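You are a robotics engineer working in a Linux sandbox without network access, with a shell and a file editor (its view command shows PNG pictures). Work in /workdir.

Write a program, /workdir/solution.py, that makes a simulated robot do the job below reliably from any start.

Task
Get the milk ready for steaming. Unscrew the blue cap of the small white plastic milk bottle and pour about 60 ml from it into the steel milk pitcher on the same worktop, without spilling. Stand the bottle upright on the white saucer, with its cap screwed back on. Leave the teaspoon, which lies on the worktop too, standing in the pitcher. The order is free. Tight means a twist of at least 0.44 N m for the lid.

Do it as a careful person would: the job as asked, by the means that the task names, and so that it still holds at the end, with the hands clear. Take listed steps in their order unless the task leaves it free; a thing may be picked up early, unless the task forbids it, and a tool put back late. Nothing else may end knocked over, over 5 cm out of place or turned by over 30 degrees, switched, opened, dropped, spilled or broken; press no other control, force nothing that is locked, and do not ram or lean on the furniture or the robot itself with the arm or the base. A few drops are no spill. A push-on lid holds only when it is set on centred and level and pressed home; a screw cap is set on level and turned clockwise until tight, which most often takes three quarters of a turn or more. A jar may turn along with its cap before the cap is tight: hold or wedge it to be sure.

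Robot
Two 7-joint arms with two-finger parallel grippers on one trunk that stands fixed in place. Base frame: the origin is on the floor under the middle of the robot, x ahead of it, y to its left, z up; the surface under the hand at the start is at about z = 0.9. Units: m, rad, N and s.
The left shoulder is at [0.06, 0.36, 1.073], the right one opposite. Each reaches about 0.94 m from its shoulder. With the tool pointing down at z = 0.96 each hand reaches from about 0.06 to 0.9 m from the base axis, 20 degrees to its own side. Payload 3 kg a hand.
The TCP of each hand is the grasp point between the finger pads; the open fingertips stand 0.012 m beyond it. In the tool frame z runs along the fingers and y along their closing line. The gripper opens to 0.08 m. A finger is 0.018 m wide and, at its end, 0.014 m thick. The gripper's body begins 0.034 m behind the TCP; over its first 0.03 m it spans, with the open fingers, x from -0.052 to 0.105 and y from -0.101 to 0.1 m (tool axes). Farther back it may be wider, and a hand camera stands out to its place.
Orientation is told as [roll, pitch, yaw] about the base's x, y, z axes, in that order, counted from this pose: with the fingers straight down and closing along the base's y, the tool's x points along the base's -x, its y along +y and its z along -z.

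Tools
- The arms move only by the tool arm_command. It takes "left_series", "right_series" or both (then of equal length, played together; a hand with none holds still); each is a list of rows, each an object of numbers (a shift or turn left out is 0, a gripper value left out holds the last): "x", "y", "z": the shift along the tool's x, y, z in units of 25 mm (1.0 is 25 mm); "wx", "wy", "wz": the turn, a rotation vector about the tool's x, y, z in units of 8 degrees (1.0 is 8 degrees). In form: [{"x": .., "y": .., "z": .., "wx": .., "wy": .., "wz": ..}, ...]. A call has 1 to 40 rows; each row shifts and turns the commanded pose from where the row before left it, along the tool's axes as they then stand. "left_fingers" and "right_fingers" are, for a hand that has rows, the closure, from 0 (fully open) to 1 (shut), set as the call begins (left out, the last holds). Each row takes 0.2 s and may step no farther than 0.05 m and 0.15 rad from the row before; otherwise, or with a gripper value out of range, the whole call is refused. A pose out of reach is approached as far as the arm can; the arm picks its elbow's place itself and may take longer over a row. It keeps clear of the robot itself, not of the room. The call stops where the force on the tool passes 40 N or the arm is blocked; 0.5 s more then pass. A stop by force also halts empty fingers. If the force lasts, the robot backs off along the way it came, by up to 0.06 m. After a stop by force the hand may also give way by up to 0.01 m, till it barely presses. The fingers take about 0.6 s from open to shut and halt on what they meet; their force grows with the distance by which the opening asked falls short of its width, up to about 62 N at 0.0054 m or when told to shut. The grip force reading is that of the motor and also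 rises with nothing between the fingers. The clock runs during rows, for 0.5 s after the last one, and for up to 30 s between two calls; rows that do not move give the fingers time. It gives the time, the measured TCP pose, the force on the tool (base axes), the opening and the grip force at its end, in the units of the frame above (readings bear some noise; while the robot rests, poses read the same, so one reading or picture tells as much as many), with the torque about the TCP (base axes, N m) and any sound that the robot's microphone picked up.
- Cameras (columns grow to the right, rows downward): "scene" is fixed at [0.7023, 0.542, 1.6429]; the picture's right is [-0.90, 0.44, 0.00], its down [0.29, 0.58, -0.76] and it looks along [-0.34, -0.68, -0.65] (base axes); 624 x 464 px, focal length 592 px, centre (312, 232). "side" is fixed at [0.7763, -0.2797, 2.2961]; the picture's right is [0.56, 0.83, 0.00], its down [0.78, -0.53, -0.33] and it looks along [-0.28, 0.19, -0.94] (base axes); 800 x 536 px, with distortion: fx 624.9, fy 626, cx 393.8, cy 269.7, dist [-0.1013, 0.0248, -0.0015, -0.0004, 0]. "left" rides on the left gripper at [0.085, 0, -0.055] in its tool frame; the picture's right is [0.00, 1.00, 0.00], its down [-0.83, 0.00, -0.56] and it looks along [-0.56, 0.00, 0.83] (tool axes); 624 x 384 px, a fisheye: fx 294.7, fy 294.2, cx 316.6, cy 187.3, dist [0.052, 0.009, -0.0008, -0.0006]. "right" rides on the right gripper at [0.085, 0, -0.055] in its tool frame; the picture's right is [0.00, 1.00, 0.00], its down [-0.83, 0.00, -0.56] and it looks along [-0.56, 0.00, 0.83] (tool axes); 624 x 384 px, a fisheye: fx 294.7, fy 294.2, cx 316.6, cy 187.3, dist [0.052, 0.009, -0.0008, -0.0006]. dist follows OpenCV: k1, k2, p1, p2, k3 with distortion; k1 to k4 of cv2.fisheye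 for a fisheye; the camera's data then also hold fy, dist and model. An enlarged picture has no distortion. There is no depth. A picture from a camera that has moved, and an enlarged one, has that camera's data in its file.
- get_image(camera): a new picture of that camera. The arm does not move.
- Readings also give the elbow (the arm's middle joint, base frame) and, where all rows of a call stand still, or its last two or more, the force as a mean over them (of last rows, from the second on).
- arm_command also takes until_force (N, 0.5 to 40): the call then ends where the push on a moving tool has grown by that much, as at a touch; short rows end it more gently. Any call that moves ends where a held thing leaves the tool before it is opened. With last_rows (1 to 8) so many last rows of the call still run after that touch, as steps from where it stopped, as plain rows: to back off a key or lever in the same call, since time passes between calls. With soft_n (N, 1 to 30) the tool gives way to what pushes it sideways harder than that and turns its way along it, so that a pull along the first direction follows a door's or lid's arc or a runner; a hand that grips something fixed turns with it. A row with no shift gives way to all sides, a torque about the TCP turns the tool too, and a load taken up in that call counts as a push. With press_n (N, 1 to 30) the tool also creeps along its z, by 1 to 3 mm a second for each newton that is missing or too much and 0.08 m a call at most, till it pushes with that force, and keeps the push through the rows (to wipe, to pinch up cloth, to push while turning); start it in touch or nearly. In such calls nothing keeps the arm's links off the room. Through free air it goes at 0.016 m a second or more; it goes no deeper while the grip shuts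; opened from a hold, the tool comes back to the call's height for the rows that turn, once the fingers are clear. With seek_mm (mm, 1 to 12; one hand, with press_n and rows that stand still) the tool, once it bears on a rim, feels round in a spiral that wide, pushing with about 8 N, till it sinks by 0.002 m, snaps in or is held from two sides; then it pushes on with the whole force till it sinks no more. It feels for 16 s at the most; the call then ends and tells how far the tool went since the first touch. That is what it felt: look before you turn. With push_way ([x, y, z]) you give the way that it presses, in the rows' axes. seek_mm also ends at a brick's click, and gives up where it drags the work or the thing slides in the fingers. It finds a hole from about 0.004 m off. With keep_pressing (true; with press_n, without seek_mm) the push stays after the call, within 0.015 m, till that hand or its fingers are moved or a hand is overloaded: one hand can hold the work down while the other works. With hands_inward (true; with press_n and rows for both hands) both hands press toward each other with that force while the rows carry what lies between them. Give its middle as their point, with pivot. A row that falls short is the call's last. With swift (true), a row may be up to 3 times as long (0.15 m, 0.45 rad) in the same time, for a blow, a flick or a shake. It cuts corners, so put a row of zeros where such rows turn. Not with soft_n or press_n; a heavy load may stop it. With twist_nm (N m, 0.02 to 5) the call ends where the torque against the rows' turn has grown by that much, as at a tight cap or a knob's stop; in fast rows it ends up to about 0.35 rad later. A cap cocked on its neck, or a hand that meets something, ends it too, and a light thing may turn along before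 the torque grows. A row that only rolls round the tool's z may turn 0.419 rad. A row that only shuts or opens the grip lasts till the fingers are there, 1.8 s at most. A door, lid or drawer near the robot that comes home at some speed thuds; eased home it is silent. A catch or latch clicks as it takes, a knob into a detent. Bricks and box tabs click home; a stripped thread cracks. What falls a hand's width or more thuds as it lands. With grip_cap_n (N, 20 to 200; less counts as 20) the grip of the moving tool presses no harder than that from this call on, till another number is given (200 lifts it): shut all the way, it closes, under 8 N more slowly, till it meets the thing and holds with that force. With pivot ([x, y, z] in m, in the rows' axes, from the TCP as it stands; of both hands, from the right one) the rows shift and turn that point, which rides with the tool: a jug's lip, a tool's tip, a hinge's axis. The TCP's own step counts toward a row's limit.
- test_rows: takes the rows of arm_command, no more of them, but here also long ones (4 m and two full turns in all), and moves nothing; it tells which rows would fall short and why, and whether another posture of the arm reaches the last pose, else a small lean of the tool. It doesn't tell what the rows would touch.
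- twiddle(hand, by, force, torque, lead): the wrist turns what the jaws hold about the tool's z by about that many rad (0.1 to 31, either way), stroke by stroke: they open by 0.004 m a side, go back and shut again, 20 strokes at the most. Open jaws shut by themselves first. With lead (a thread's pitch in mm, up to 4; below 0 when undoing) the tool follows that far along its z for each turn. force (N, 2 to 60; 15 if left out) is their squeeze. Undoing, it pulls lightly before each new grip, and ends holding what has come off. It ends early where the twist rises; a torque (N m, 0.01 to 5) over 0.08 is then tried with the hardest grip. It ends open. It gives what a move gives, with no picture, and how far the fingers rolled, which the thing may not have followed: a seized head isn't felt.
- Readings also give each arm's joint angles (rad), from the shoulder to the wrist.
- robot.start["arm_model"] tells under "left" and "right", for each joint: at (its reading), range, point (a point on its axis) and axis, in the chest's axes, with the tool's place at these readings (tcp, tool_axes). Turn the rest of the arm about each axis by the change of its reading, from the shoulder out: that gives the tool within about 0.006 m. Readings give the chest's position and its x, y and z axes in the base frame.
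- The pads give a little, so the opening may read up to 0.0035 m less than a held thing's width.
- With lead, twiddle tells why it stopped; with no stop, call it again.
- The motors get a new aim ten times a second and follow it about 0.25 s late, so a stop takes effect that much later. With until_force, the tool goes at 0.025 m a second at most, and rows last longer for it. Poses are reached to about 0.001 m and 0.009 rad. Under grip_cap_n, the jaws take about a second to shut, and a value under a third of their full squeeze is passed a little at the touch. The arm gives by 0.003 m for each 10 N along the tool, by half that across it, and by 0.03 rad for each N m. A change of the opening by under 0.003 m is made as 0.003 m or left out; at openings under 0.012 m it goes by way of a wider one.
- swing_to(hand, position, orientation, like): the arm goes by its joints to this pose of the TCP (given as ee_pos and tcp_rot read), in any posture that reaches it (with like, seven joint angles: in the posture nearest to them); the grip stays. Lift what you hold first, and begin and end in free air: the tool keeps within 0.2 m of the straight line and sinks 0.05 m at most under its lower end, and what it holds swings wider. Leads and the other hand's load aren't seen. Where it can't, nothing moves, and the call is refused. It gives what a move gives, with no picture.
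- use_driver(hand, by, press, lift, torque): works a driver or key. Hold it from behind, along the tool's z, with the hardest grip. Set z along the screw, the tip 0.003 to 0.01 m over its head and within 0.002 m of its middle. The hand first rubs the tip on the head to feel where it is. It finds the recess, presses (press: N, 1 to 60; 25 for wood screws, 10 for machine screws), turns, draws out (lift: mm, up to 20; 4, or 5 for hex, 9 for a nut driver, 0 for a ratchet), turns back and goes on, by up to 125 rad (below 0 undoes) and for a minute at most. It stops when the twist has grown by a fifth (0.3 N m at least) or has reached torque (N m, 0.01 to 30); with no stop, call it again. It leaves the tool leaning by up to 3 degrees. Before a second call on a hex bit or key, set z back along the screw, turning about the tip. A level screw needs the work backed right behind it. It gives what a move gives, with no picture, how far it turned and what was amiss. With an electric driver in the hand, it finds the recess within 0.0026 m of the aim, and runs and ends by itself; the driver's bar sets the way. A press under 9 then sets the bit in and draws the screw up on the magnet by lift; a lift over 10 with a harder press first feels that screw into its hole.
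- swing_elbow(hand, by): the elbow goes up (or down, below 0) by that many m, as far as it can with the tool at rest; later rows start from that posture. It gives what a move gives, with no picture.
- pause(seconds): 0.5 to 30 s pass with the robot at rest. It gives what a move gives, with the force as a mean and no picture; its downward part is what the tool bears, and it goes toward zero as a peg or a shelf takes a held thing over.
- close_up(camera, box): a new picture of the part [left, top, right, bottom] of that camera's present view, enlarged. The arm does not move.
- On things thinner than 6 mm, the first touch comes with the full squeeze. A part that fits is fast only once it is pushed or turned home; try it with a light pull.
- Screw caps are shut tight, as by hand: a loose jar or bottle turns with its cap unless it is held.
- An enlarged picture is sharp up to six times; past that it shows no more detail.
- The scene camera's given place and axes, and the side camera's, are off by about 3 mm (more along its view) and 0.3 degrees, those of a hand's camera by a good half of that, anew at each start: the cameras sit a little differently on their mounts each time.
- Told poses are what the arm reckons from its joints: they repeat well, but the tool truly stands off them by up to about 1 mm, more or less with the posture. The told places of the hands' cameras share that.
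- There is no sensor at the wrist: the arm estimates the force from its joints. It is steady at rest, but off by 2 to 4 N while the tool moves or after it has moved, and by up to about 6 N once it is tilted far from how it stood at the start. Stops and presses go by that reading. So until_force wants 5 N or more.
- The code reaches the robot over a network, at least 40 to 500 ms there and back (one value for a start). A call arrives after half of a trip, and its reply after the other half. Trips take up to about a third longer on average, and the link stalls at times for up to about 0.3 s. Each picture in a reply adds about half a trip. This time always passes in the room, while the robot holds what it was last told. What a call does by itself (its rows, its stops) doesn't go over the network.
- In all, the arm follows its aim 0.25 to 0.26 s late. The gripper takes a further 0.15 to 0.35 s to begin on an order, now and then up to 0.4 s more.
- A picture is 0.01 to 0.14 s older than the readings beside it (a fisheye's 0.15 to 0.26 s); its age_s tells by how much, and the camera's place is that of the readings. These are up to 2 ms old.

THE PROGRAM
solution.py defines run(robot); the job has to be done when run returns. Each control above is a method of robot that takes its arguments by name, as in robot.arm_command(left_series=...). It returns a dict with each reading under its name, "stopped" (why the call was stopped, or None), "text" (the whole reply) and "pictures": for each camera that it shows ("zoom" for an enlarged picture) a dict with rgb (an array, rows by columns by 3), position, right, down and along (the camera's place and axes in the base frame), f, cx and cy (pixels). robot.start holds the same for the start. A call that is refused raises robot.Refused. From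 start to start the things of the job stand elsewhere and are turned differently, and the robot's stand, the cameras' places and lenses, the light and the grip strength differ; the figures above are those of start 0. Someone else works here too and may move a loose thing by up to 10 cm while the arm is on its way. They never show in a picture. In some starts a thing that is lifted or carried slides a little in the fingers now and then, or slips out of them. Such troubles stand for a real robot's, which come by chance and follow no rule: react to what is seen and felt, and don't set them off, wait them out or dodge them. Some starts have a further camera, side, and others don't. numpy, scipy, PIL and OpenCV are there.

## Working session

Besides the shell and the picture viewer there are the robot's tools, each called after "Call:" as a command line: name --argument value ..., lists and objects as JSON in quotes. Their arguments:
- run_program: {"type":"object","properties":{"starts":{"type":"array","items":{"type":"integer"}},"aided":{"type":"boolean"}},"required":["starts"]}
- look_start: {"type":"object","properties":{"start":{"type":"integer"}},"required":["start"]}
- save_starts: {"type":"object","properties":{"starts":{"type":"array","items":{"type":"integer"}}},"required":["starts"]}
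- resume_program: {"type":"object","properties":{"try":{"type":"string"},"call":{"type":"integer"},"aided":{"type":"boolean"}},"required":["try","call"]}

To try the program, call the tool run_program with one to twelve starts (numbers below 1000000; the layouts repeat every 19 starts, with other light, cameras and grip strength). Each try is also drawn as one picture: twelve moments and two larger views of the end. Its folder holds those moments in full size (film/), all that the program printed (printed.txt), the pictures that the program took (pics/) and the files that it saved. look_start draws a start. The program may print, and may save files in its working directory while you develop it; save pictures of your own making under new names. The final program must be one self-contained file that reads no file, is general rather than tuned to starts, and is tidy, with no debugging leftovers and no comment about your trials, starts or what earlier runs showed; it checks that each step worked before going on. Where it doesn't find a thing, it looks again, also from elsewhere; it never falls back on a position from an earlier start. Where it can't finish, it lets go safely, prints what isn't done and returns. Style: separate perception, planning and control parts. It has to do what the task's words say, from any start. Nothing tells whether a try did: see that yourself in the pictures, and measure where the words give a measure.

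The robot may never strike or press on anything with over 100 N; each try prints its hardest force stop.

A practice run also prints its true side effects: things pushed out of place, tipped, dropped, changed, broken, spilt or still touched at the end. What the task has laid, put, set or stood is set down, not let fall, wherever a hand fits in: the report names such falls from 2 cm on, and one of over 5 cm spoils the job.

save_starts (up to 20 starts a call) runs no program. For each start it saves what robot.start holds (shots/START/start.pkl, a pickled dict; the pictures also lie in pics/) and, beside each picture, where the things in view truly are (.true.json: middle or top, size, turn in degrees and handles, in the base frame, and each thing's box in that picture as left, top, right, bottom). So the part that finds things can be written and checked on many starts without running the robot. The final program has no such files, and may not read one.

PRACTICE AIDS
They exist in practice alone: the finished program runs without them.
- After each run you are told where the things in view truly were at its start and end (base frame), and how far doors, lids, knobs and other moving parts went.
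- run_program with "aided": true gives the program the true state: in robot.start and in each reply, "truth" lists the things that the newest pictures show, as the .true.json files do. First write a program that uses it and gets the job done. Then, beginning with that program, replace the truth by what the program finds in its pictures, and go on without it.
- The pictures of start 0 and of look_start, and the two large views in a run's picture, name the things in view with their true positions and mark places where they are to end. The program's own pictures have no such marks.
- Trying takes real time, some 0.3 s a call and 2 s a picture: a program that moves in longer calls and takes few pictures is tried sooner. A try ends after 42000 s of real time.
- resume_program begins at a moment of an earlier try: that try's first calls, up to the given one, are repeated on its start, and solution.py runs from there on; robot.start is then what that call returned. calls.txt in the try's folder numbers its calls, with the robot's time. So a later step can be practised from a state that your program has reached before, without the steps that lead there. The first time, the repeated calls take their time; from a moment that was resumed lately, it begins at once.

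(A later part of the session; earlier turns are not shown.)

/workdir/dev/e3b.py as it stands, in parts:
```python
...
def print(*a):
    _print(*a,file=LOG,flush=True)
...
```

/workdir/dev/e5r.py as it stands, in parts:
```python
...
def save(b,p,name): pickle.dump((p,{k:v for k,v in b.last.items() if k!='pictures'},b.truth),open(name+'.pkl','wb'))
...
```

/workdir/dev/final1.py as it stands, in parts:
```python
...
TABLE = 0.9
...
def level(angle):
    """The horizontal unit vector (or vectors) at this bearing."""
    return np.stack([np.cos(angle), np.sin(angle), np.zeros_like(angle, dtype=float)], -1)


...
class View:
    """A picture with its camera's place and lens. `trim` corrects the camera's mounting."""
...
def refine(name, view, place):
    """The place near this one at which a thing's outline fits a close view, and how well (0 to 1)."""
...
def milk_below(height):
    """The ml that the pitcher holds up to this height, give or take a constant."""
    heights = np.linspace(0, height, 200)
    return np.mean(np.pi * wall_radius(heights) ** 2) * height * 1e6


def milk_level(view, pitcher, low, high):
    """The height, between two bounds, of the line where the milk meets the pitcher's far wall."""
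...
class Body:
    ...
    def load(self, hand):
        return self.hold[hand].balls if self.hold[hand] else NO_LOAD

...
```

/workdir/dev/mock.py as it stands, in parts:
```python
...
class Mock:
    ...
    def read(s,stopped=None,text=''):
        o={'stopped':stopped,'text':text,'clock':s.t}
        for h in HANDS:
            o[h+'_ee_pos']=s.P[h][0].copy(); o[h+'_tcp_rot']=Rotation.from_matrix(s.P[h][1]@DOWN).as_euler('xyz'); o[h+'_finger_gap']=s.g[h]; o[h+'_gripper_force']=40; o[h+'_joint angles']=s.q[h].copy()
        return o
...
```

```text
truly, at the end (base frame, m): milk bottle middle [0.681, -0.13, 0.987], turned -7.0 degrees; milk pitcher middle [0.418, 0.194, 0.948], turned -159.0 degrees; saucer middle [0.681, -0.13, 0.909], turned -16.0 degrees; teaspoon middle [0.407, 0.198, 0.968], turned -126.0 degrees; syrup cap middle [0.403, -0.619, 1.202], turned 130.0 degrees; hopper lid middle [0.51, 0.656, 1.222], turned 25.0 degrees; chocolate syrup lid middle [0.338, -0.484, 1.104], turned to 163.0 degrees (shut 0.0, open 165.0); power button middle [0.545, 0.455, 1.164], slid to -0.0 (shut 0.0, open 0.002); espresso button middle [0.571, 0.467, 1.164], slid to -0.0 (shut 0.0, open 0.002); long coffee button middle [0.596, 0.479, 1.164], slid to -0.0 (shut 0.0, open 0.002); rinse button middle [0.622, 0.49, 1.164], slid to -0.0 (shut 0.0, open 0.002); steam wand middle [0.521, 0.375, 1.104], turned to 42.0 degrees (shut 0.0, open 65.0); steam dial middle [0.587, 0.465, 1.123], turned to 0.0 degrees (shut 0.0, open -60.0); syrup bottle middle [0.403, -0.619, 1.054], turned 130.0 degrees; coffee machine middle [0.528, 0.593, 1.063], turned 25.0 degrees; chocolate syrup bottle middle [0.357, -0.523, 1.003], turned 116.0 degrees
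truly, parts that move: steam wand turns from 0 (shut) to 65 (open) degrees: 42 at the start, 42 to 42 on the way, 42 at the end; power button slides from 0 (shut) to 2 (open) mm: -0 at the start, -0 to -0 on the way, -0 at the end; espresso button slides from 0 (shut) to 2 (open) mm: -0 at the start, -0 to -0 on the way, -0 at the end; steam dial turns from 0 (shut) to -60 (open) degrees: 0 at the start, 0 to 0 on the way, 0 at the end; long coffee button slides from 0 (shut) to 2 (open) mm: -0 at the start, -0 to -0 on the way, -0 at the end; rinse button slides from 0 (shut) to 2 (open) mm: -0 at the start, -0 to -0 on the way, -0 at the end; chocolate syrup lid turns from 0 (shut) to 165 (open) degrees: 163 at the start, 163 to 163 on the way, 163 at the end; top island drawer slides from 0 (shut) to 420 (open) mm: 0 at the start, 0 to 0 on the way, 0 at the end

start 57006: the program ran to its end; ended at 492 s after 225 calls; force stops 0; side effects: none; picture: runs/027_start57006/film.png
truly, at the start (base frame, m): milk bottle middle [0.394, -0.188, 0.976], turned -82.0 degrees; milk pitcher middle [0.634, 0.166, 0.948], turned 93.0 degrees; saucer middle [0.622, -0.284, 0.909], turned -42.0 degrees; teaspoon middle [0.472, 0.037, 0.907], turned -4.0 degrees; lid middle [0.394, -0.188, 1.048], turned -82.0 degrees; steam wand middle [0.471, 0.375, 1.104], turned to 42.0 degrees (shut 0.0, open 65.0); power button middle [0.495, 0.455, 1.164], slid to -0.0 (shut 0.0, open 0.002); espresso button middle [0.521, 0.467, 1.164], slid to -0.0 (shut 0.0, open 0.002); long coffee button middle [0.546, 0.479, 1.164], slid to -0.0 (shut 0.0, open 0.002); steam dial middle [0.537, 0.465, 1.123], turned to 0.0 degrees (shut 0.0, open -60.0); rinse button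 middle [0.571, 0.491, 1.164], slid to -0.0 (shut 0.0, open 0.002); chocolate syrup lid middle [0.288, -0.484, 1.104], turned to 163.0 degrees (shut 0.0, open 165.0); stemmed glass middle [0.355, -0.415, 0.981], turned 90.0 degrees; syrup cap middle [0.353, -0.619, 1.202], turned 130.0 degrees; shot glass middle [0.511, -0.459, 0.934], turned 20.0 degrees; shot glass middle [0.463, -0.53, 0.934], turned 130.0 degrees
truly, at the end (base frame, m): milk bottle middle [0.622, -0.284, 0.987], turned -148.0 degrees; milk pitcher middle [0.634, 0.166, 0.948], turned 93.0 degrees; saucer middle [0.622, -0.284, 0.909], turned -42.0 degrees; teaspoon middle [0.644, 0.182, 0.968], turned -177.0 degrees; syrup cap middle [0.353, -0.619, 1.202], turned 130.0 degrees; hopper lid middle [0.46, 0.656, 1.222], turned 25.0 degrees; power button middle [0.495, 0.455, 1.164], slid to -0.0 (shut 0.0, open 0.002); espresso button middle [0.521, 0.467, 1.164], slid to -0.0 (shut 0.0, open 0.002); long coffee button middle [0.546, 0.479, 1.164], slid to -0.0 (shut 0.0, open 0.002); rinse button middle [0.571, 0.491, 1.164], slid to -0.0 (shut 0.0, open 0.002); chocolate syrup lid middle [0.288, -0.484, 1.104], turned to 163.0 degrees (shut 0.0, open 165.0); steam dial middle [0.537, 0.465, 1.123], turned to 0.0 degrees (shut 0.0, open -60.0); steam wand middle [0.471, 0.375, 1.104], turned to 42.0 degrees (shut 0.0, open 65.0); syrup bottle middle [0.353, -0.619, 1.054], turned 130.0 degrees; coffee machine middle [0.478, 0.593, 1.063], turned 25.0 degrees; chocolate syrup bottle middle [0.307, -0.523, 1.003], turned 116.0 degrees
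truly, parts that move: steam wand turns from 0 (shut) to 65 (open) degrees: 42 at the start, 42 to 42 on the way, 42 at the end; power button slides from 0 (shut) to 2 (open) mm: -0 at the start, -0 to -0 on the way, -0 at the end; espresso button slides from 0 (shut) to 2 (open) mm: -0 at the start, -0 to -0 on the way, -0 at the end; long coffee button slides from 0 (shut) to 2 (open) mm: -0 at the start, -0 to -0 on the way, -0 at the end; steam dial turns from 0 (shut) to -60 (open) degrees: 0 at the start, 0 to 0 on the way, 0 at the end; rinse button slides from 0 (shut) to 2 (open) mm: -0 at the start, -0 to -0 on the way, -0 at the end; chocolate syrup lid turns from 0 (shut) to 165 (open) degrees: 163 at the start, 163 to 163 on the way, 163 at the end
Trouble: the right hand did not get where it was sent (stopped in row 5 (right hand): the held thing left the tool; the commanded pose is now the measured one)

start 57011: the program ran to its end; ended at 411 s after 228 calls; force stops 0; side effects: none; picture: runs/027_start57011/film.png
truly, at the start (base frame, m): milk bottle middle [0.461, -0.197, 0.976], turned -159.0 degrees; milk pitcher middle [0.386, 0.019, 0.948], turned -177.0 degrees; saucer middle [0.713, -0.251, 0.909], turned -156.0 degrees; teaspoon middle [0.588, 0.205, 0.907], turned 11.0 degrees; lid middle [0.461, -0.197, 1.048], turned -160.0 degrees; chocolate syrup lid middle [0.338, -0.484, 1.104], turned to 163.0 degrees (shut 0.0, open 165.0); stemmed glass middle [0.405, -0.415, 0.981], turned 90.0 degrees; syrup cap middle [0.403, -0.619, 1.202], turned 130.0 degrees; steam wand middle [0.521, 0.375, 1.104], turned to 42.0 degrees (shut 0.0, open 65.0); shot glass middle [0.561, -0.459, 0.934], turned 20.0 degrees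; chocolate syrup bottle middle [0.357, -0.523, 1.003], turned 116.0 degrees; power button middle [0.545, 0.455, 1.164], slid to -0.0 (shut 0.0, open 0.002); shot glass middle [0.513, -0.53, 0.934], turned 130.0 degrees; espresso button middle [0.571, 0.467, 1.164], slid to -0.0 (shut 0.0, open 0.002); syrup bottle middle [0.403, -0.619, 1.054], turned 130.0 degrees; long coffee button middle [0.596, 0.479, 1.164], slid to -0.0 (shut 0.0, open 0.002)
truly, at the end (base frame, m): milk bottle middle [0.713, -0.251, 0.987], turned 142.0 degrees; milk pitcher middle [0.386, 0.019, 0.948], turned -177.0 degrees; saucer middle [0.713, -0.251, 0.909], turned -156.0 degrees; teaspoon middle [0.371, 0.008, 0.967], turned 90.0 degrees; syrup cap middle [0.403, -0.619, 1.202], turned 130.0 degrees; chocolate syrup lid middle [0.338, -0.484, 1.104], turned to 163.0 degrees (shut 0.0, open 165.0); power button middle [0.545, 0.455, 1.164], slid to -0.0 (shut 0.0, open 0.002); espresso button middle [0.571, 0.467, 1.164], slid to -0.0 (shut 0.0, open 0.002); long coffee button middle [0.596, 0.479, 1.164], slid to -0.0 (shut 0.0, open 0.002); rinse button middle [0.622, 0.49, 1.164], slid to -0.0 (shut 0.0, open 0.002); steam wand middle [0.521, 0.375, 1.104], turned to 42.0 degrees (shut 0.0, open 65.0); steam dial middle [0.587, 0.465, 1.123], turned to 0.0 degrees (shut 0.0, open -60.0); syrup bottle middle [0.403, -0.619, 1.054], turned 130.0 degrees; coffee machine middle [0.528, 0.593, 1.063], turned 25.0 degrees; chocolate syrup bottle middle [0.357, -0.523, 1.003], turned 116.0 degrees; stemmed glass middle [0.405, -0.415, 0.981], turned 90.0 degrees
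truly, parts that move: chocolate syrup lid turns from 0 (shut) to 165 (open) degrees: 163 at the start, 163 to 163 on the way, 163 at the end; steam wand turns from 0 (shut) to 65 (open) degrees: 42 at the start, 42 to 42 on the way, 42 at the end; power button slides from 0 (shut) to 2 (open) mm: -0 at the start, -0 to -0 on the way, -0 at the end; espresso button slides from 0 (shut) to 2 (open) mm: -0 at the start, -0 to -0 on the way, -0 at the end; long coffee button slides from 0 (shut) to 2 (open) mm: -0 at the start, -0 to -0 on the way, -0 at the end; steam dial turns from 0 (shut) to -60 (open) degrees: 0 at the start, 0 to 0 on the way, 0 at the end; rinse button slides from 0 (shut) to 2 (open) mm: -0 at the start, -0 to -0 on the way, -0 at the end; top island drawer slides from 0 (shut) to 420 (open) mm: 0 at the start, 0 to 0 on the way, 0 at the end
Trouble: the right hand did not get where it was sent (stopped in row 9 (right hand): the held thing left the tool; the commanded pose is now the measured one)

start 57017: the program ran to its end; ended at 368 s after 197 calls; force stops 0; side effects: none; picture: runs/027_start57017/film.png
truly, at the start (base frame, m): milk bottle middle [0.518, -0.085, 0.976], turned -7.0 degrees; milk pitcher middle [0.65, 0.201, 0.948], turned -103.0 degrees; saucer middle [0.675, -0.167, 0.909], turned 140.0 degrees; teaspoon middle [0.563, 0.143, 0.907], turned 93.0 degrees; steam wand middle [0.521, 0.425, 1.104], turned to 42.0 degrees (shut 0.0, open 65.0); lid middle [0.518, -0.085, 1.048], turned -7.0 degrees; power button middle [0.545, 0.505, 1.164], slid to -0.0 (shut 0.0, open 0.002); espresso button middle [0.571, 0.517, 1.164], slid to -0.0 (shut 0.0, open 0.002); long coffee button middle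 [0.596, 0.529, 1.164], slid to -0.0 (shut 0.0, open 0.002); steam dial middle [0.587, 0.515, 1.123], turned to 0.0 degrees (shut 0.0, open -60.0); rinse button middle [0.622, 0.54, 1.164], slid to -0.0 (shut 0.0, open 0.002); chocolate syrup lid middle [0.338, -0.434, 1.104], turned to 163.0 degrees (shut 0.0, open 165.0); stemmed glass middle [0.405, -0.365, 0.981], turned 90.0 degrees; shot glass middle [0.561, -0.409, 0.934], turned 20.0 degrees; drip grid middle [0.606, 0.473, 0.932], turned 25.0 degrees; chocolate syrup bottle middle [0.357, -0.473, 1.003], turned 116.0 degrees
truly, at the end (base frame, m): milk bottle middle [0.675, -0.167, 0.987], turned -76.0 degrees; milk pitcher middle [0.65, 0.201, 0.948], turned -103.0 degrees; saucer middle [0.675, -0.167, 0.909], turned 140.0 degrees; teaspoon middle [0.655, 0.187, 0.967], turned -179.0 degrees; syrup cap middle [0.403, -0.569, 1.202], turned 130.0 degrees; power button middle [0.545, 0.505, 1.164], slid to -0.0 (shut 0.0, open 0.002); chocolate syrup lid middle [0.338, -0.434, 1.104], turned to 163.0 degrees (shut 0.0, open 165.0); espresso button middle [0.571, 0.517, 1.164], slid to -0.0 (shut 0.0, open 0.002); long coffee button middle [0.596, 0.529, 1.164], slid to -0.0 (shut 0.0, open 0.002); steam wand middle [0.521, 0.425, 1.104], turned to 42.0 degrees (shut 0.0, open 65.0); rinse button middle [0.622, 0.54, 1.164], slid to -0.0 (shut 0.0, open 0.002); steam dial middle [0.587, 0.515, 1.123], turned to 0.0 degrees (shut 0.0, open -60.0); syrup bottle middle [0.403, -0.569, 1.054], turned 130.0 degrees; chocolate syrup bottle middle [0.357, -0.473, 1.003], turned 116.0 degrees; coffee bean bag middle [0.527, -0.665, 1.002]; coffee machine middle [0.528, 0.643, 1.063], turned 25.0 degrees
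truly, parts that move: steam wand turns from 0 (shut) to 65 (open) degrees: 42 at the start, 42 to 42 on the way, 42 at the end; power button slides from 0 (shut) to 2 (open) mm: -0 at the start, -0 to -0 on the way, -0 at the end; espresso button slides from 0 (shut) to 2 (open) mm: -0 at the start, -0 to -0 on the way, -0 at the end; long coffee button slides from 0 (shut) to 2 (open) mm: -0 at the start, -0 to -0 on the way, -0 at the end; steam dial turns from 0 (shut) to -60 (open) degrees: 0 at the start, 0 to 0 on the way, 0 at the end; rinse button slides from 0 (shut) to 2 (open) mm: -0 at the start, -0 to -0 on the way, -0 at the end; chocolate syrup lid turns from 0 (shut) to 165 (open) degrees: 163 at the start, 163 to 163 on the way, 163 at the end

start 57007: the program ran to its end; ended at 416 s after 209 calls; force stops 0; side effects: none; picture: runs/027_start57007/film.png
truly, at the start (base frame, m): milk bottle middle [0.46, -0.177, 0.976], turned -138.0 degrees; milk pitcher middle [0.581, 0.135, 0.948], turned 29.0 degrees; saucer middle [0.77, -0.132, 0.909], turned -69.0 degrees; teaspoon middle [0.892, 0.211, 0.907], turned 70.0 degrees; lid middle [0.46, -0.177, 1.048], turned -138.0 degrees; steam wand middle [0.571, 0.425, 1.104], turned to 42.0 degrees (shut 0.0, open 65.0); chocolate syrup lid middle [0.388, -0.434, 1.104], turned to 163.0 degrees (shut 0.0, open 165.0); stemmed glass middle [0.455, -0.365, 0.981], turned 90.0 degrees; power button middle [0.595, 0.505, 1.164], slid to -0.0 (shut 0.0, open 0.002); espresso button middle [0.621, 0.517, 1.164], slid to -0.0 (shut 0.0, open 0.002); long coffee button middle [0.646, 0.529, 1.164], slid to -0.0 (shut 0.0, open 0.002); steam dial middle [0.637, 0.515, 1.123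], turned to 0.0 degrees (shut 0.0, open -60.0); syrup cap middle [0.453, -0.569, 1.202], turned 130.0 degrees; rinse button middle [0.672, 0.54, 1.164], slid to -0.0 (shut 0.0, open 0.002); chocolate syrup bottle middle [0.407, -0.473, 1.003], turned 116.0 degrees; shot glass middle [0.611, -0.409, 0.934], turned 20.0 degrees
truly, at the end (base frame, m): milk bottle middle [0.77, -0.132, 0.987], turned 166.0 degrees; milk pitcher middle [0.581, 0.135, 0.948], turned 29.0 degrees; saucer middle [0.77, -0.132, 0.909], turned -69.0 degrees; teaspoon middle [0.599, 0.134, 0.967], turned 119.0 degrees; syrup cap middle [0.453, -0.569, 1.202], turned 130.0 degrees; chocolate syrup lid middle [0.388, -0.434, 1.104], turned to 163.0 degrees (shut 0.0, open 165.0); power button middle [0.595, 0.505, 1.164], slid to -0.0 (shut 0.0, open 0.002); hopper lid middle [0.56, 0.706, 1.222], turned 25.0 degrees; espresso button middle [0.621, 0.517, 1.164], slid to -0.0 (shut 0.0, open 0.002); steam wand middle [0.571, 0.425, 1.104], turned to 42.0 degrees (shut 0.0, open 65.0); long coffee button middle [0.646, 0.529, 1.164], slid to -0.0 (shut 0.0, open 0.002); syrup bottle middle [0.453, -0.569, 1.054], turned 130.0 degrees; steam dial middle [0.637, 0.515, 1.123], turned to 0.0 degrees (shut 0.0, open -60.0); rinse button middle [0.672, 0.54, 1.164], slid to -0.0 (shut 0.0, open 0.002); chocolate syrup bottle middle [0.407, -0.473, 1.003], turned 116.0 degrees; coffee bean bag middle [0.577, -0.665, 1.002]
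truly, parts that move: steam wand turns from 0 (shut) to 65 (open) degrees: 42 at the start, 42 to 42 on the way, 42 at the end; chocolate syrup lid turns from 0 (shut) to 165 (open) degrees: 163 at the start, 163 to 163 on the way, 163 at the end; power button slides from 0 (shut) to 2 (open) mm: -0 at the start, -0 to -0 on the way, -0 at the end; espresso button slides from 0 (shut) to 2 (open) mm: -0 at the start, -0 to -0 on the way, -0 at the end; long coffee button slides from 0 (shut) to 2 (open) mm: -0 at the start, -0 to -0 on the way, -0 at the end; steam dial turns from 0 (shut) to -60 (open) degrees: 0 at the start, 0 to 0 on the way, 0 at the end; rinse button slides from 0 (shut) to 2 (open) mm: -0 at the start, -0 to -0 on the way, -0 at the end

start 57008: the program ran to its end; ended at 470 s after 233 calls; force stops 0; side effects: none; picture: runs/027_start57008/film.png
truly, at the start (base frame, m): milk bottle middle [0.403, -0.24, 0.976], turned -176.0 degrees; milk pitcher middle [0.543, -0.085, 0.948], turned 113.0 degrees; saucer middle [0.714, -0.177, 0.909], turned 90.0 degrees; teaspoon middle [0.863, 0.18, 0.907], turned -118.0 degrees; lid middle [0.403, -0.24, 1.048], turned -176.0 degrees; chocolate syrup lid middle [0.338, -0.484, 1.104], turned to 163.0 degrees (shut 0.0, open 165.0); syrup cap middle [0.403, -0.619, 1.202], turned 130.0 degrees; stemmed glass middle [0.405, -0.415, 0.981], turned 90.0 degrees; steam wand middle [0.521, 0.375, 1.104], turned to 42.0 degrees (shut 0.0, open 65.0); chocolate syrup bottle middle [0.357, -0.523, 1.003], turned 116.0 degrees; power button middle [0.545, 0.455, 1.164], slid to -0.0 (shut 0.0, open 0.002); espresso button middle [0.571, 0.467, 1.164], slid to -0.0 (shut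 0.0, open 0.002); steam dial middle [0.587, 0.465, 1.123], turned to 0.0 degrees (shut 0.0, open -60.0); long coffee button middle [0.596, 0.479, 1.164], slid to -0.0 (shut 0.0, open 0.002); shot glass middle [0.561, -0.459, 0.934], turned 20.0 degrees; syrup bottle middle [0.403, -0.619, 1.054], turned 130.0 degrees
truly, at the end (base frame, m): milk bottle middle [0.714, -0.177, 0.987], turned -152.0 degrees; milk pitcher middle [0.543, -0.085, 0.948], turned 113.0 degrees; saucer middle [0.714, -0.177, 0.909], turned 90.0 degrees; teaspoon middle [0.536, -0.06, 0.967], turned -111.0 degrees; syrup cap middle [0.403, -0.619, 1.202], turned 130.0 degrees; hopper lid middle [0.51, 0.656, 1.222], turned 25.0 degrees; chocolate syrup lid middle [0.338, -0.484, 1.104], turned to 163.0 degrees (shut 0.0, open 165.0); power button middle [0.545, 0.455, 1.164], slid to -0.0 (shut 0.0, open 0.002); espresso button middle [0.571, 0.467, 1.164], slid to -0.0 (shut 0.0, open 0.002); long coffee button middle [0.596, 0.479, 1.164], slid to -0.0 (shut 0.0, open 0.002); rinse button middle [0.622, 0.49, 1.164], slid to -0.0 (shut 0.0, open 0.002); steam wand middle [0.521, 0.375, 1.104], turned to 42.0 degrees (shut 0.0, open 65.0); steam dial middle [0.587, 0.465, 1.123], turned to 0.0 degrees (shut 0.0, open -60.0); syrup bottle middle [0.403, -0.619, 1.054], turned 130.0 degrees; coffee machine middle [0.528, 0.593, 1.063], turned 25.0 degrees; chocolate syrup bottle middle [0.357, -0.523, 1.003], turned 116.0 degrees
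truly, parts that move: chocolate syrup lid turns from 0 (shut) to 165 (open) degrees: 163 at the start, 163 to 163 on the way, 163 at the end; steam wand turns from 0 (shut) to 65 (open) degrees: 42 at the start, 42 to 42 on the way, 42 at the end; power button slides from 0 (shut) to 2 (open) mm: -0 at the start, -0 to -0 on the way, -0 at the end; espresso button slides from 0 (shut) to 2 (open) mm: -0 at the start, -0 to -0 on the way, -0 at the end; steam dial turns from 0 (shut) to -60 (open) degrees: 0 at the start, 0 to 0 on the way, 0 at the end; long coffee button slides from 0 (shut) to 2 (open) mm: -0 at the start, -0 to -0 on the way, -0 at the end; rinse button slides from 0 (shut) to 2 (open) mm: -0 at the start, -0 to -0 on the way, -0 at the end

start 57009: the program ran to its end; ended at 431 s after 186 calls; force stops 0; side effects: none; picture: runs/027_start57009/film.png
truly, at the start (base frame, m): milk bottle middle [0.466, -0.132, 0.976], turned -86.0 degrees; milk pitcher middle [0.532, 0.04, 0.948], turned 150.0 degrees; saucer middle [0.735, -0.116, 0.909], turned 135.0 degrees; teaspoon middle [0.699, 0.195, 0.907], turned -150.0 degrees; lid middle [0.466, -0.132, 1.048], turned -86.0 degrees; steam wand middle [0.521, 0.425, 1.104], turned to 42.0 degrees (shut 0.0, open 65.0); power button middle [0.545, 0.505, 1.164], slid to -0.0 (shut 0.0, open 0.002); espresso button middle [0.571, 0.517, 1.164], slid to -0.0 (shut 0.0, open 0.002); long coffee button middle [0.596, 0.529, 1.164], slid to -0.0 (shut 0.0, open 0.002); chocolate syrup lid middle [0.338, -0.434, 1.104], turned to 163.0 degrees (shut 0.0, open 165.0); steam dial middle [0.587, 0.515, 1.123], turned to 0.0 degrees (shut 0.0, open -60.0); rinse button middle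 [0.621, 0.541, 1.164], slid to -0.0 (shut 0.0, open 0.002); stemmed glass middle [0.405, -0.365, 0.981], turned 90.0 degrees; syrup cap middle [0.403, -0.569, 1.202], turned 130.0 degrees; shot glass middle [0.561, -0.409, 0.934], turned 20.0 degrees; shot glass middle [0.513, -0.48, 0.934], turned 130.0 degrees
truly, at the end (base frame, m): milk bottle middle [0.735, -0.116, 0.987], turned -155.0 degrees; milk pitcher middle [0.532, 0.04, 0.948], turned 150.0 degrees; saucer middle [0.735, -0.116, 0.909], turned 135.0 degrees; teaspoon middle [0.519, 0.038, 0.967], turned 104.0 degrees; syrup cap middle [0.403, -0.569, 1.202], turned 130.0 degrees; power button middle [0.545, 0.505, 1.164], slid to -0.0 (shut 0.0, open 0.002); chocolate syrup lid middle [0.338, -0.434, 1.104], turned to 163.0 degrees (shut 0.0, open 165.0); espresso button middle [0.571, 0.517, 1.164], slid to -0.0 (shut 0.0, open 0.002); hopper lid middle [0.51, 0.706, 1.222], turned 25.0 degrees; long coffee button middle [0.596, 0.529, 1.164], slid to -0.0 (shut 0.0, open 0.002); steam wand middle [0.521, 0.425, 1.104], turned to 42.0 degrees (shut 0.0, open 65.0); rinse button middle [0.621, 0.541, 1.164], slid to -0.0 (shut 0.0, open 0.002); steam dial middle [0.587, 0.515, 1.123], turned to 0.0 degrees (shut 0.0, open -60.0); syrup bottle middle [0.403, -0.569, 1.054], turned 130.0 degrees; chocolate syrup bottle middle [0.357, -0.473, 1.003], turned 116.0 degrees; coffee bean bag middle [0.527, -0.665, 1.002]
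truly, parts that move: steam wand turns from 0 (shut) to 65 (open) degrees: 42 at the start, 42 to 42 on the way, 42 at the end; power button slides from 0 (shut) to 2 (open) mm: -0 at the start, -0 to -0 on the way, -0 at the end; espresso button slides from 0 (shut) to 2 (open) mm: -0 at the start, -0 to -0 on the way, -0 at the end; long coffee button slides from 0 (shut) to 2 (open) mm: -0 at the start, -0 to -0 on the way, -0 at the end; chocolate syrup lid turns from 0 (shut) to 165 (open) degrees: 163 at the start, 163 to 163 on the way, 163 at the end; steam dial turns from 0 (shut) to -60 (open) degrees: 0 at the start, 0 to 0 on the way, 0 at the end; rinse button slides from 0 (shut) to 2 (open) mm: -0 at the start, -0 to -0 on the way, -0 at the end

start 57014: the program ran to its end; ended at 432 s after 217 calls; force stops 0; side effects: none; picture: runs/027_start57014/film.png
truly, at the start (base frame, m): milk bottle middle [0.436, -0.166, 0.976], turned 88.0 degrees; milk pitcher middle [0.387, 0.159, 0.948], turned 111.0 degrees; saucer middle [0.69, -0.126, 0.909], turned 7.0 degrees; teaspoon middle [0.872, 0.172, 0.907], turned -52.0 degrees; lid middle [0.436, -0.166, 1.048], turned 88.0 degrees; steam wand middle [0.521, 0.375, 1.104], turned to 42.0 degrees (shut 0.0, open 65.0); power button middle [0.545, 0.455, 1.164], slid to -0.0 (shut 0.0, open 0.002); espresso button middle [0.571, 0.467, 1.164], slid to -0.0 (shut 0.0, open 0.002); long coffee button middle [0.596, 0.479, 1.164], slid to -0.0 (shut 0.0, open 0.002); steam dial middle [0.587, 0.465, 1.123], turned to 0.0 degrees (shut 0.0, open -60.0); stemmed glass middle [0.405, -0.415, 0.981], turned 90.0 degrees; rinse button middle [0.621, 0.491, 1.164], slid to -0.0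 (shut 0.0, open 0.002); chocolate syrup lid middle [0.338, -0.484, 1.104], turned to 163.0 degrees (shut 0.0, open 165.0); shot glass middle [0.561, -0.459, 0.934], turned 20.0 degrees; syrup cap middle [0.403, -0.619, 1.202], turned 130.0 degrees; drip grid middle [0.606, 0.423, 0.932], turned 25.0 degrees
truly, at the end (base frame, m): milk bottle middle [0.69, -0.126, 0.987], turned -27.0 degrees; milk pitcher middle [0.387, 0.159, 0.948], turned 111.0 degrees; saucer middle [0.69, -0.126, 0.909], turned 7.0 degrees; teaspoon middle [0.385, 0.183, 0.967], turned -102.0 degrees; syrup cap middle [0.403, -0.619, 1.202], turned 130.0 degrees; hopper lid middle [0.51, 0.656, 1.222], turned 25.0 degrees; chocolate syrup lid middle [0.338, -0.484, 1.104], turned to 163.0 degrees (shut 0.0, open 165.0); power button middle [0.545, 0.455, 1.164], slid to -0.0 (shut 0.0, open 0.002); espresso button middle [0.571, 0.467, 1.164], slid to -0.0 (shut 0.0, open 0.002); long coffee button middle [0.596, 0.479, 1.164], slid to -0.0 (shut 0.0, open 0.002); rinse button middle [0.621, 0.491, 1.164], slid to -0.0 (shut 0.0, open 0.002); steam wand middle [0.521, 0.375, 1.104], turned to 42.0 degrees (shut 0.0, open 65.0); steam dial middle [0.587, 0.465, 1.123], turned to 0.0 degrees (shut 0.0, open -60.0); syrup bottle middle [0.403, -0.619, 1.054], turned 130.0 degrees; coffee machine middle [0.528, 0.593, 1.063], turned 25.0 degrees; chocolate syrup bottle middle [0.357, -0.523, 1.003], turned 116.0 degrees
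truly, parts that move: steam wand turns from 0 (shut) to 65 (open) degrees: 42 at the start, 42 to 42 on the way, 42 at the end; power button slides from 0 (shut) to 2 (open) mm: -0 at the start, -0 to -0 on the way, -0 at the end; espresso button slides from 0 (shut) to 2 (open) mm: -0 at the start, -0 to -0 on the way, -0 at the end; long coffee button slides from 0 (shut) to 2 (open) mm: -0 at the start, -0 to -0 on the way, -0 at the end; steam dial turns from 0 (shut) to -60 (open) degrees: 0 at the start, 0 to 0 on the way, 0 at the end; rinse button slides from 0 (shut) to 2 (open) mm: -0 at the start, -0 to -0 on the way, -0 at the end; chocolate syrup lid turns from 0 (shut) to 165 (open) degrees: 163 at the start, 163 to 163 on the way, 163 at the end; top island drawer slides from 0 (shut) to 420 (open) mm: 0 at the start, 0 to 0 on the way, 0 at the end

start 57016: the program ran to its end; ended at 505 s after 218 calls; force stops 0; side effects: none; picture: runs/027_start57016/film.png
truly, at the start (base frame, m): milk bottle middle [0.553, -0.094, 0.976], turned -108.0 degrees; milk pitcher middle [0.438, 0.192, 0.948], turned 124.0 degrees; saucer middle [0.695, -0.093, 0.909], turned -69.0 degrees; teaspoon middle [0.9, 0.065, 0.907], turned 165.0 degrees; steam wand middle [0.571, 0.375, 1.104], turned to 42.0 degrees (shut 0.0, open 65.0); power button middle [0.595, 0.456, 1.164], slid to -0.0 (shut 0.0, open 0.002); espresso button middle [0.621, 0.467, 1.164], slid to -0.0 (shut 0.0, open 0.002); long coffee button middle [0.646, 0.479, 1.164], slid to -0.0 (shut 0.0, open 0.002); steam dial middle [0.637, 0.465, 1.123], turned to 0.0 degrees (shut 0.0, open -60.0); rinse button middle [0.671, 0.491, 1.164], slid to -0.0 (shut 0.0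, open 0.002); lid middle [0.553, -0.094, 1.048], turned -108.0 degrees; chocolate syrup lid middle [0.388, -0.484, 1.104], turned to 163.0 degrees (shut 0.0, open 165.0); stemmed glass middle [0.455, -0.415, 0.981], turned 90.0 degrees; drip grid middle [0.656, 0.423, 0.932], turned 25.0 degrees; hopper lid middle [0.56, 0.656, 1.222], turned 25.0 degrees; water tank middle [0.514, 0.555, 1.0], turned 25.0 degrees
truly, at the end (base frame, m): milk bottle middle [0.695, -0.093, 0.987], turned 177.0 degrees; milk pitcher middle [0.438, 0.192, 0.948], turned 124.0 degrees; saucer middle [0.695, -0.093, 0.909], turned -69.0 degrees; teaspoon middle [0.438, 0.211, 0.968], turned -145.0 degrees; syrup cap middle [0.453, -0.619, 1.202], turned 130.0 degrees; chocolate syrup lid middle [0.388, -0.484, 1.104], turned to 163.0 degrees (shut 0.0, open 165.0); hopper lid middle [0.56, 0.656, 1.222], turned 25.0 degrees; power button middle [0.595, 0.456, 1.164], slid to -0.0 (shut 0.0, open 0.002); espresso button middle [0.621, 0.467, 1.164], slid to -0.0 (shut 0.0, open 0.002); long coffee button middle [0.646, 0.479, 1.164], slid to -0.0 (shut 0.0, open 0.002); syrup bottle middle [0.453, -0.619, 1.054], turned 130.0 degrees; steam wand middle [0.571, 0.375, 1.104], turned to 42.0 degrees (shut 0.0, open 65.0); rinse button middle [0.671, 0.491, 1.164], slid to -0.0 (shut 0.0, open 0.002); steam dial middle [0.637, 0.465, 1.123], turned to 0.0 degrees (shut 0.0, open -60.0); chocolate syrup bottle middle [0.407, -0.523, 1.003], turned 116.0 degrees; coffee machine middle [0.578, 0.593, 1.063], turned 25.0 degrees
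truly, parts that move: steam wand turns from 0 (shut) to 65 (open) degrees: 42 at the start, 42 to 42 on the way, 42 at the end; power button slides from 0 (shut) to 2 (open) mm: -0 at the start, -0 to -0 on the way, -0 at the end; espresso button slides from 0 (shut) to 2 (open) mm: -0 at the start, -0 to -0 on the way, -0 at the end; long coffee button slides from 0 (shut) to 2 (open) mm: -0 at the start, -0 to -0 on the way, -0 at the end; steam dial turns from 0 (shut) to -60 (open) degrees: 0 at the start, 0 to 0 on the way, 0 at the end; rinse button slides from 0 (shut) to 2 (open) mm: -0 at the start, -0 to -0 on the way, -0 at the end; chocolate syrup lid turns from 0 (shut) to 165 (open) degrees: 163 at the start, 163 to 163 on the way, 163 at the end; top island drawer slides from 0 (shut) to 420 (open) mm: 0 at the start, 0 to 0 on the way, 0 at the end
```

```bash
cd /workdir; md5sum solution.py dev/final1.py; d=runs/027_start57004; ls $d; ls $d/film; ls $d/pics | wc -l; ls $d/pics | sed -n '40,80p' | tr '\n' ' '; echo; cat $d/pics/$(ls $d/pics | grep zoom | grep json | head -1) | head -c 700; echo; sed -n 40,110p $d/calls.txt | tr '\n' ';' | cut -c1-1800
```

```text
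e1cd324f81388d58ec088d1b94996c28  solution.py
e1cd324f81388d58ec088d1b94996c28  dev/final1.py
calls.txt
film
film.png
pics
printed.txt
solution.py
00_0s.png
01_21s.png
02_60s.png
03_85s.png
04_121s.png
05_143s.png
06_159s.png
07_217s.png
08_263s.png
09_310s.png
10_370s.png
11_422s.png
194
025_zoom.png 030_left.json 030_left.png 032_zoom.json 032_zoom.png 035_left.json 035_left.png 036_zoom.json 036_zoom.png 041_left.json 041_left.png 043_zoom.json 043_zoom.png 048_left.json 048_left.png 049_zoom.json 049_zoom.png 062_left.json 062_left.png 063_zoom.json 063_zoom.png 064_left.json 064_left.png 066_zoom.json 066_zoom.png 074_left.json 074_left.png 075_zoom.json 075_zoom.png 077_left.json 077_left.png 078_zoom.json 078_zoom.png 079_left.json 079_left.png 080_zoom.json 080_zoom.png 082_zoom.json 082_zoom.png 085_zoom.json 085_zoom.png 
{"position": [0.3577, 0.12, 1.35], "right": [-0.001, 1.0, -0.0029], "down": [0.9691, 0.0017, 0.2466], "along": [0.2466, -0.0026, -0.9691], "f": 475.2, "cx": 313.2, "cy": 396.1, "age_s": 0.19}
40 73.9 s get_image;41 74.0 s close_up;42 75.4 s arm_command;43 76.1 s arm_command;44 84.7 s arm_command;45 86.1 s arm_command;46 88.3 s arm_command;47 91.0 s arm_command;48 114.5 s twiddle;49 116.1 s arm_command;50 120.1 s arm_command;51 120.1 s get_image;52 120.2 s close_up;53 120.6 s get_image;54 120.7 s close_up;55 123.2 s arm_command;56 124.2 s test_rows;57 127.5 s arm_command;58 127.8 s test_rows;59 135.3 s arm_command;60 135.4 s get_image;61 135.6 s close_up;62 139.1 s arm_command;63 139.1 s get_image;64 139.2 s close_up;65 139.4 s get_image;66 139.7 s close_up;67 141.5 s arm_command;68 141.6 s close_up;69 142.6 s arm_command;70 142.7 s close_up;71 143.7 s arm_command;72 143.8 s close_up;73 144.8 s arm_command;74 144.8 s close_up;75 146.0 s arm_command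;76 146.1 s close_up;77 147.1 s arm_command;78 147.2 s close_up;79 148.2 s arm_command;80 148.3 s close_up;81 149.3 s arm_command;82 149.4 s close_up;83 150.4 s arm_command;84 150.5 s close_up;85 151.5 s arm_command;86 151.6 s close_up;87 152.7 s arm_command;88 152.7 s close_up;89 153.8 s arm_command;90 153.8 s close_up;91 156.7 s arm_command;92 156.7 s close_up;93 158.6 s arm_command;94 158.6 s close_up;95 159.7 s arm_command;96 159.7 s close_up;97 162.0 s arm_command;98 162.1 s close_up;99 164.8 s arm_command;100 168.2 s arm_command;101 170.7 s arm_command;102 178.7 s arm_command;103 178.8 s get_image;104 178.9 s close_up;105 179.2 s get_image;106 179.3 s close_up;107 181.9 s arm_command;108 181.9 s get_image;109 182.1 s close_up;110 182.4 s get_image;
```

```bash
cd /workdir/dev; cat > chk.py <<'EOF'
import glob,json,os,sys
for f in 'abc': exec(open(f'/workdir/dev/s_{f}.py').read())
from PIL import Image, ImageDraw
P={57001:(.376,.01,15),57003:(.437,.116,-119),57004:(.488,.059,8),57005:(.418,.194,-159),57006:(.634,.166,93),57007:(.581,.135,29),57008:(.543,-.085,113),57009:(.532,.04,150),57011:(.386,.019,-177),57014:(.387,.159,111),57016:(.438,.192,124),57017:(.65,.201,-103)}
def view(f):
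    p=json.load(open(f[:-3]+'json')); p['rgb']=np.array(Image.open(f).convert('RGB')); return View(p,'left',np.zeros(6))
sheet=Image.new('RGB',(6*230,4*200))
for n,(s,(x,y,a)) in enumerate(P.items()):
    fs=sorted(glob.glob(f'/workdir/runs/027_start{s}/pics/*.png')); runs=[[]]
    for f in fs:
        if f.endswith('zoom.png'): runs[-1].append(f)
        else: runs.append([])
    seq=max(runs,key=len); yaw=np.radians(a); guess=np.r_[np.array([x,y,TABLE])+0.018*level(yaw),yaw]
    place,fit=refine('pitcher',view(seq[0]),guess); hs=[]
    for f in seq:
        lo,hi=(hs[-1]-.002,hs[-1]+.008) if hs else (.025,.072); h,sc=milk_level(view(f),place,lo,hi); hs.append(h)
    print(s,f'rim fit {fit:.2f}  level {hs[0]*1e3:.1f} -> {hs[-1]*1e3:.1f} mm  poured {milk_below(hs[-1])-milk_below(hs[0]):.1f} ml  last fit {sc:.2f}  n {len(seq)}')
    for k,f in enumerate((seq[0],seq[-1])):
        im=Image.open(f).convert('RGB'); im.thumbnail((228,198)); ImageDraw.Draw(im).text((2,2),f'{s} {"before after".split()[k]}',fill='yellow'); sheet.paste(im,((n%3*2+k)*230,n//3*200))
sheet.save('out/a.png')
sheet=Image.new('RGB',(4*400,3*298))
for n,s in enumerate(P):
    im=Image.open(sorted(glob.glob(f'/workdir/runs/027_start{s}/film/*.png'))[-1]).convert('RGB'); im.thumbnail((400,298)); ImageDraw.Draw(im).text((2,2),str(s),fill='yellow'); sheet.paste(im,(n%4*400,n//4*298))
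sheet.save('out/b.png')
EOF
python3 chk.py; for s in 57004 57006 57011; do echo $s $(grep -n "pause\|twiddle" ../runs/027_start$s/calls.txt | cut -d: -f2 | tr '\n' ';'); done; for d in ../runs/027_*; do echo -n "$(grep -c twiddle $d/calls.txt)/$(grep -c 'Not done' $d/printed.txt) "; done
```

```text
57001 rim fit 0.73  level 48.4 -> 62.9 mm  poured 59.3 ml  last fit 1.00  n 16
57003 rim fit 0.69  level 49.0 -> 62.8 mm  poured 56.3 ml  last fit 0.95  n 13
57004 rim fit 0.71  level 49.0 -> 63.6 mm  poured 59.3 ml  last fit 0.97  n 17
57005 rim fit 0.82  level 48.0 -> 62.7 mm  poured 60.3 ml  last fit 0.88  n 13
57006 rim fit 0.73  level 48.2 -> 59.6 mm  poured 47.5 ml  last fit 0.89  n 15
57007 rim fit 0.82  level 48.8 -> 63.0 mm  poured 58.0 ml  last fit 0.86  n 11
57008 rim fit 0.81  level 47.0 -> 62.3 mm  poured 63.2 ml  last fit 0.86  n 15
57009 rim fit 0.84  level 47.9 -> 61.3 mm  poured 55.4 ml  last fit 0.62  n 9
57011 rim fit 0.83  level 47.4 -> 62.1 mm  poured 60.7 ml  last fit 0.99  n 17
57014 rim fit 0.82  level 48.6 -> 62.8 mm  poured 58.1 ml  last fit 0.86  n 13
57016 rim fit 0.85  level 48.2 -> 62.4 mm  poured 58.3 ml  last fit 0.67  n 12
57017 rim fit 0.84  level 47.7 -> 61.1 mm  poured 55.5 ml  last fit 0.80  n 14
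57004 48 114.5 s twiddle;114 216.8 s twiddle;182 321.9 s pause;224 415.0 s pause;
57006 48 124.1 s twiddle;112 245.8 s twiddle;179 369.1 s pause;223 483.8 s pause;
57011 48 118.2 s twiddle;116 224.6 s twiddle;152 292.2 s pause;226 404.9 s pause;
2/0 2/0 2/0 2/0 2/0 2/0 3/0 2/0 2/0 2/0 2/0 2/0 
```

```bash
cd /workdir/dev; cat > chk2.py <<'EOF'
import glob,json,os,sys
for f in 'abc': exec(open(f'/workdir/dev/s_{f}.py').read())
from PIL import Image, ImageDraw
np.set_printoptions(precision=4,suppress=True)
def view(f):
    p=json.load(open(f[:-3]+'json')); p['rgb']=np.array(Image.open(f).convert('RGB')); return View(p,'left',np.zeros(6))
s=57006; x,y,a=.634,.166,93
fs=sorted(glob.glob(f'/workdir/runs/027_start{s}/pics/*.png')); runs=[[]]
for f in fs:
    if f.endswith('zoom.png'): runs[-1].append(f)
    else: runs.append([])
seq=max(runs,key=len); yaw=np.radians(a); guess=np.r_[np.array([x,y,TABLE])+0.018*level(yaw),yaw]
place,fit=refine('pitcher',view(seq[0]),guess); print(guess,place,fit); hs=[]
for f in seq:
    lo,hi=(hs[-1]-.002,hs[-1]+.008) if hs else (.025,.072); v=view(f); h,sc=milk_level(v,place,lo,hi); hs.append(h); h2,s2=milk_level(v,place,.04,.072)
    print(os.path.basename(f),f'{h*1e3:.1f} {sc:.2f} ml {milk_below(h)-milk_below(hs[0]):.1f} | free {h2*1e3:.1f} {s2:.2f}',v.position)
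pick=[seq[0],seq[len(seq)//2],seq[-3],seq[-2],seq[-1]]
i=fs.index(seq[-1]); print([os.path.basename(f) for f in fs[i-1:i+8]])
W=Image.open(seq[0]).size; sheet=Image.new('RGB',(3*W[0],2*W[1]))
for n,f in enumerate(pick):
    im=Image.open(f).convert('RGB'); ImageDraw.Draw(im).text((2,2),os.path.basename(f),fill='yellow'); sheet.paste(im,(n%3*W[0],n//3*W[1]))
sheet.thumbnail((1400,1000)); sheet.save('out/c.png')
EOF
python3 chk2.py; sed -n 55,112p ../runs/027_start57006/calls.txt | tr '\n' ';'
```

```text
[0.6331 0.184  0.9    1.6232] [0.6339 0.1814 0.9    1.6232] 0.7298667541404485
082_zoom.png 48.2 0.55 ml 0.0 | free 48.2 0.55 [0.7972 0.2886 1.2222]
085_zoom.png 48.1 0.54 ml -0.4 | free 48.1 0.54 [0.7972 0.2886 1.2222]
087_zoom.png 48.1 0.54 ml -0.4 | free 48.1 0.54 [0.7972 0.2886 1.2222]
089_zoom.png 47.9 0.52 ml -1.3 | free 47.9 0.52 [0.7973 0.2885 1.2221]
091_zoom.png 48.3 0.54 ml 0.4 | free 45.3 0.55 [0.7972 0.2885 1.2222]
093_zoom.png 48.2 0.53 ml 0.0 | free 45.2 0.55 [0.7972 0.2886 1.2223]
096_zoom.png 48.0 0.49 ml -0.9 | free 45.0 0.56 [0.7974 0.2887 1.2221]
098_zoom.png 48.1 0.48 ml -0.4 | free 45.3 0.56 [0.7974 0.2886 1.2221]
100_zoom.png 48.3 0.48 ml 0.4 | free 45.2 0.56 [0.7974 0.2886 1.2222]
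102_zoom.png 47.9 0.87 ml -1.3 | free 47.9 0.87 [0.7974 0.2886 1.2221]
104_zoom.png 49.1 0.80 ml 3.9 | free 49.1 0.80 [0.7974 0.2885 1.2221]
106_zoom.png 51.2 0.72 ml 13.0 | free 51.2 0.72 [0.7974 0.2885 1.2221]
109_zoom.png 53.9 0.75 ml 24.4 | free 53.9 0.75 [0.7974 0.2886 1.2221]
111_zoom.png 56.5 0.85 ml 35.1 | free 56.5 0.85 [0.7974 0.2886 1.2221]
113_zoom.png 59.6 0.89 ml 47.5 | free 59.6 0.89 [0.7974 0.2885 1.2222]
['111_zoom.png', '113_zoom.png', '122_left.png', '123_zoom.png', '124_left.png', '125_zoom.png', '128_left.png', '129_zoom.png', '130_left.png']
55 134.8 s arm_command;56 136.2 s test_rows;57 140.0 s arm_command;58 140.5 s test_rows;59 148.9 s arm_command;60 149.3 s get_image;61 149.7 s close_up;62 152.9 s arm_command;63 153.3 s get_image;64 153.8 s close_up;65 154.4 s get_image;66 155.1 s close_up;67 158.0 s arm_command;68 158.3 s close_up;69 159.7 s arm_command;70 160.1 s close_up;71 161.5 s arm_command;72 161.8 s close_up;73 163.1 s arm_command;74 163.4 s close_up;75 164.8 s arm_command;76 165.1 s close_up;77 166.5 s arm_command;78 166.8 s close_up;79 168.1 s arm_command;80 168.4 s close_up;81 170.0 s arm_command;82 170.3 s close_up;83 171.7 s arm_command;84 172.0 s close_up;85 173.4 s arm_command;86 173.7 s close_up;87 175.0 s arm_command;88 175.3 s close_up;89 176.7 s arm_command;90 177.1 s close_up;91 178.4 s arm_command;92 178.8 s close_up;93 182.5 s arm_command;94 182.8 s close_up;95 186.0 s arm_command;96 188.8 s arm_command;97 197.7 s arm_command;98 198.8 s arm_command;99 204.0 s arm_command;100 206.0 s arm_command;101 206.3 s get_image;102 206.7 s close_up;103 207.5 s get_image;104 207.9 s close_up;105 209.7 s arm_command;106 210.0 s get_image;107 210.5 s close_up;108 211.2 s get_image;109 211.7 s close_up;110 214.5 s arm_command;111 217.6 s arm_command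;112 245.8 s twiddle;
```

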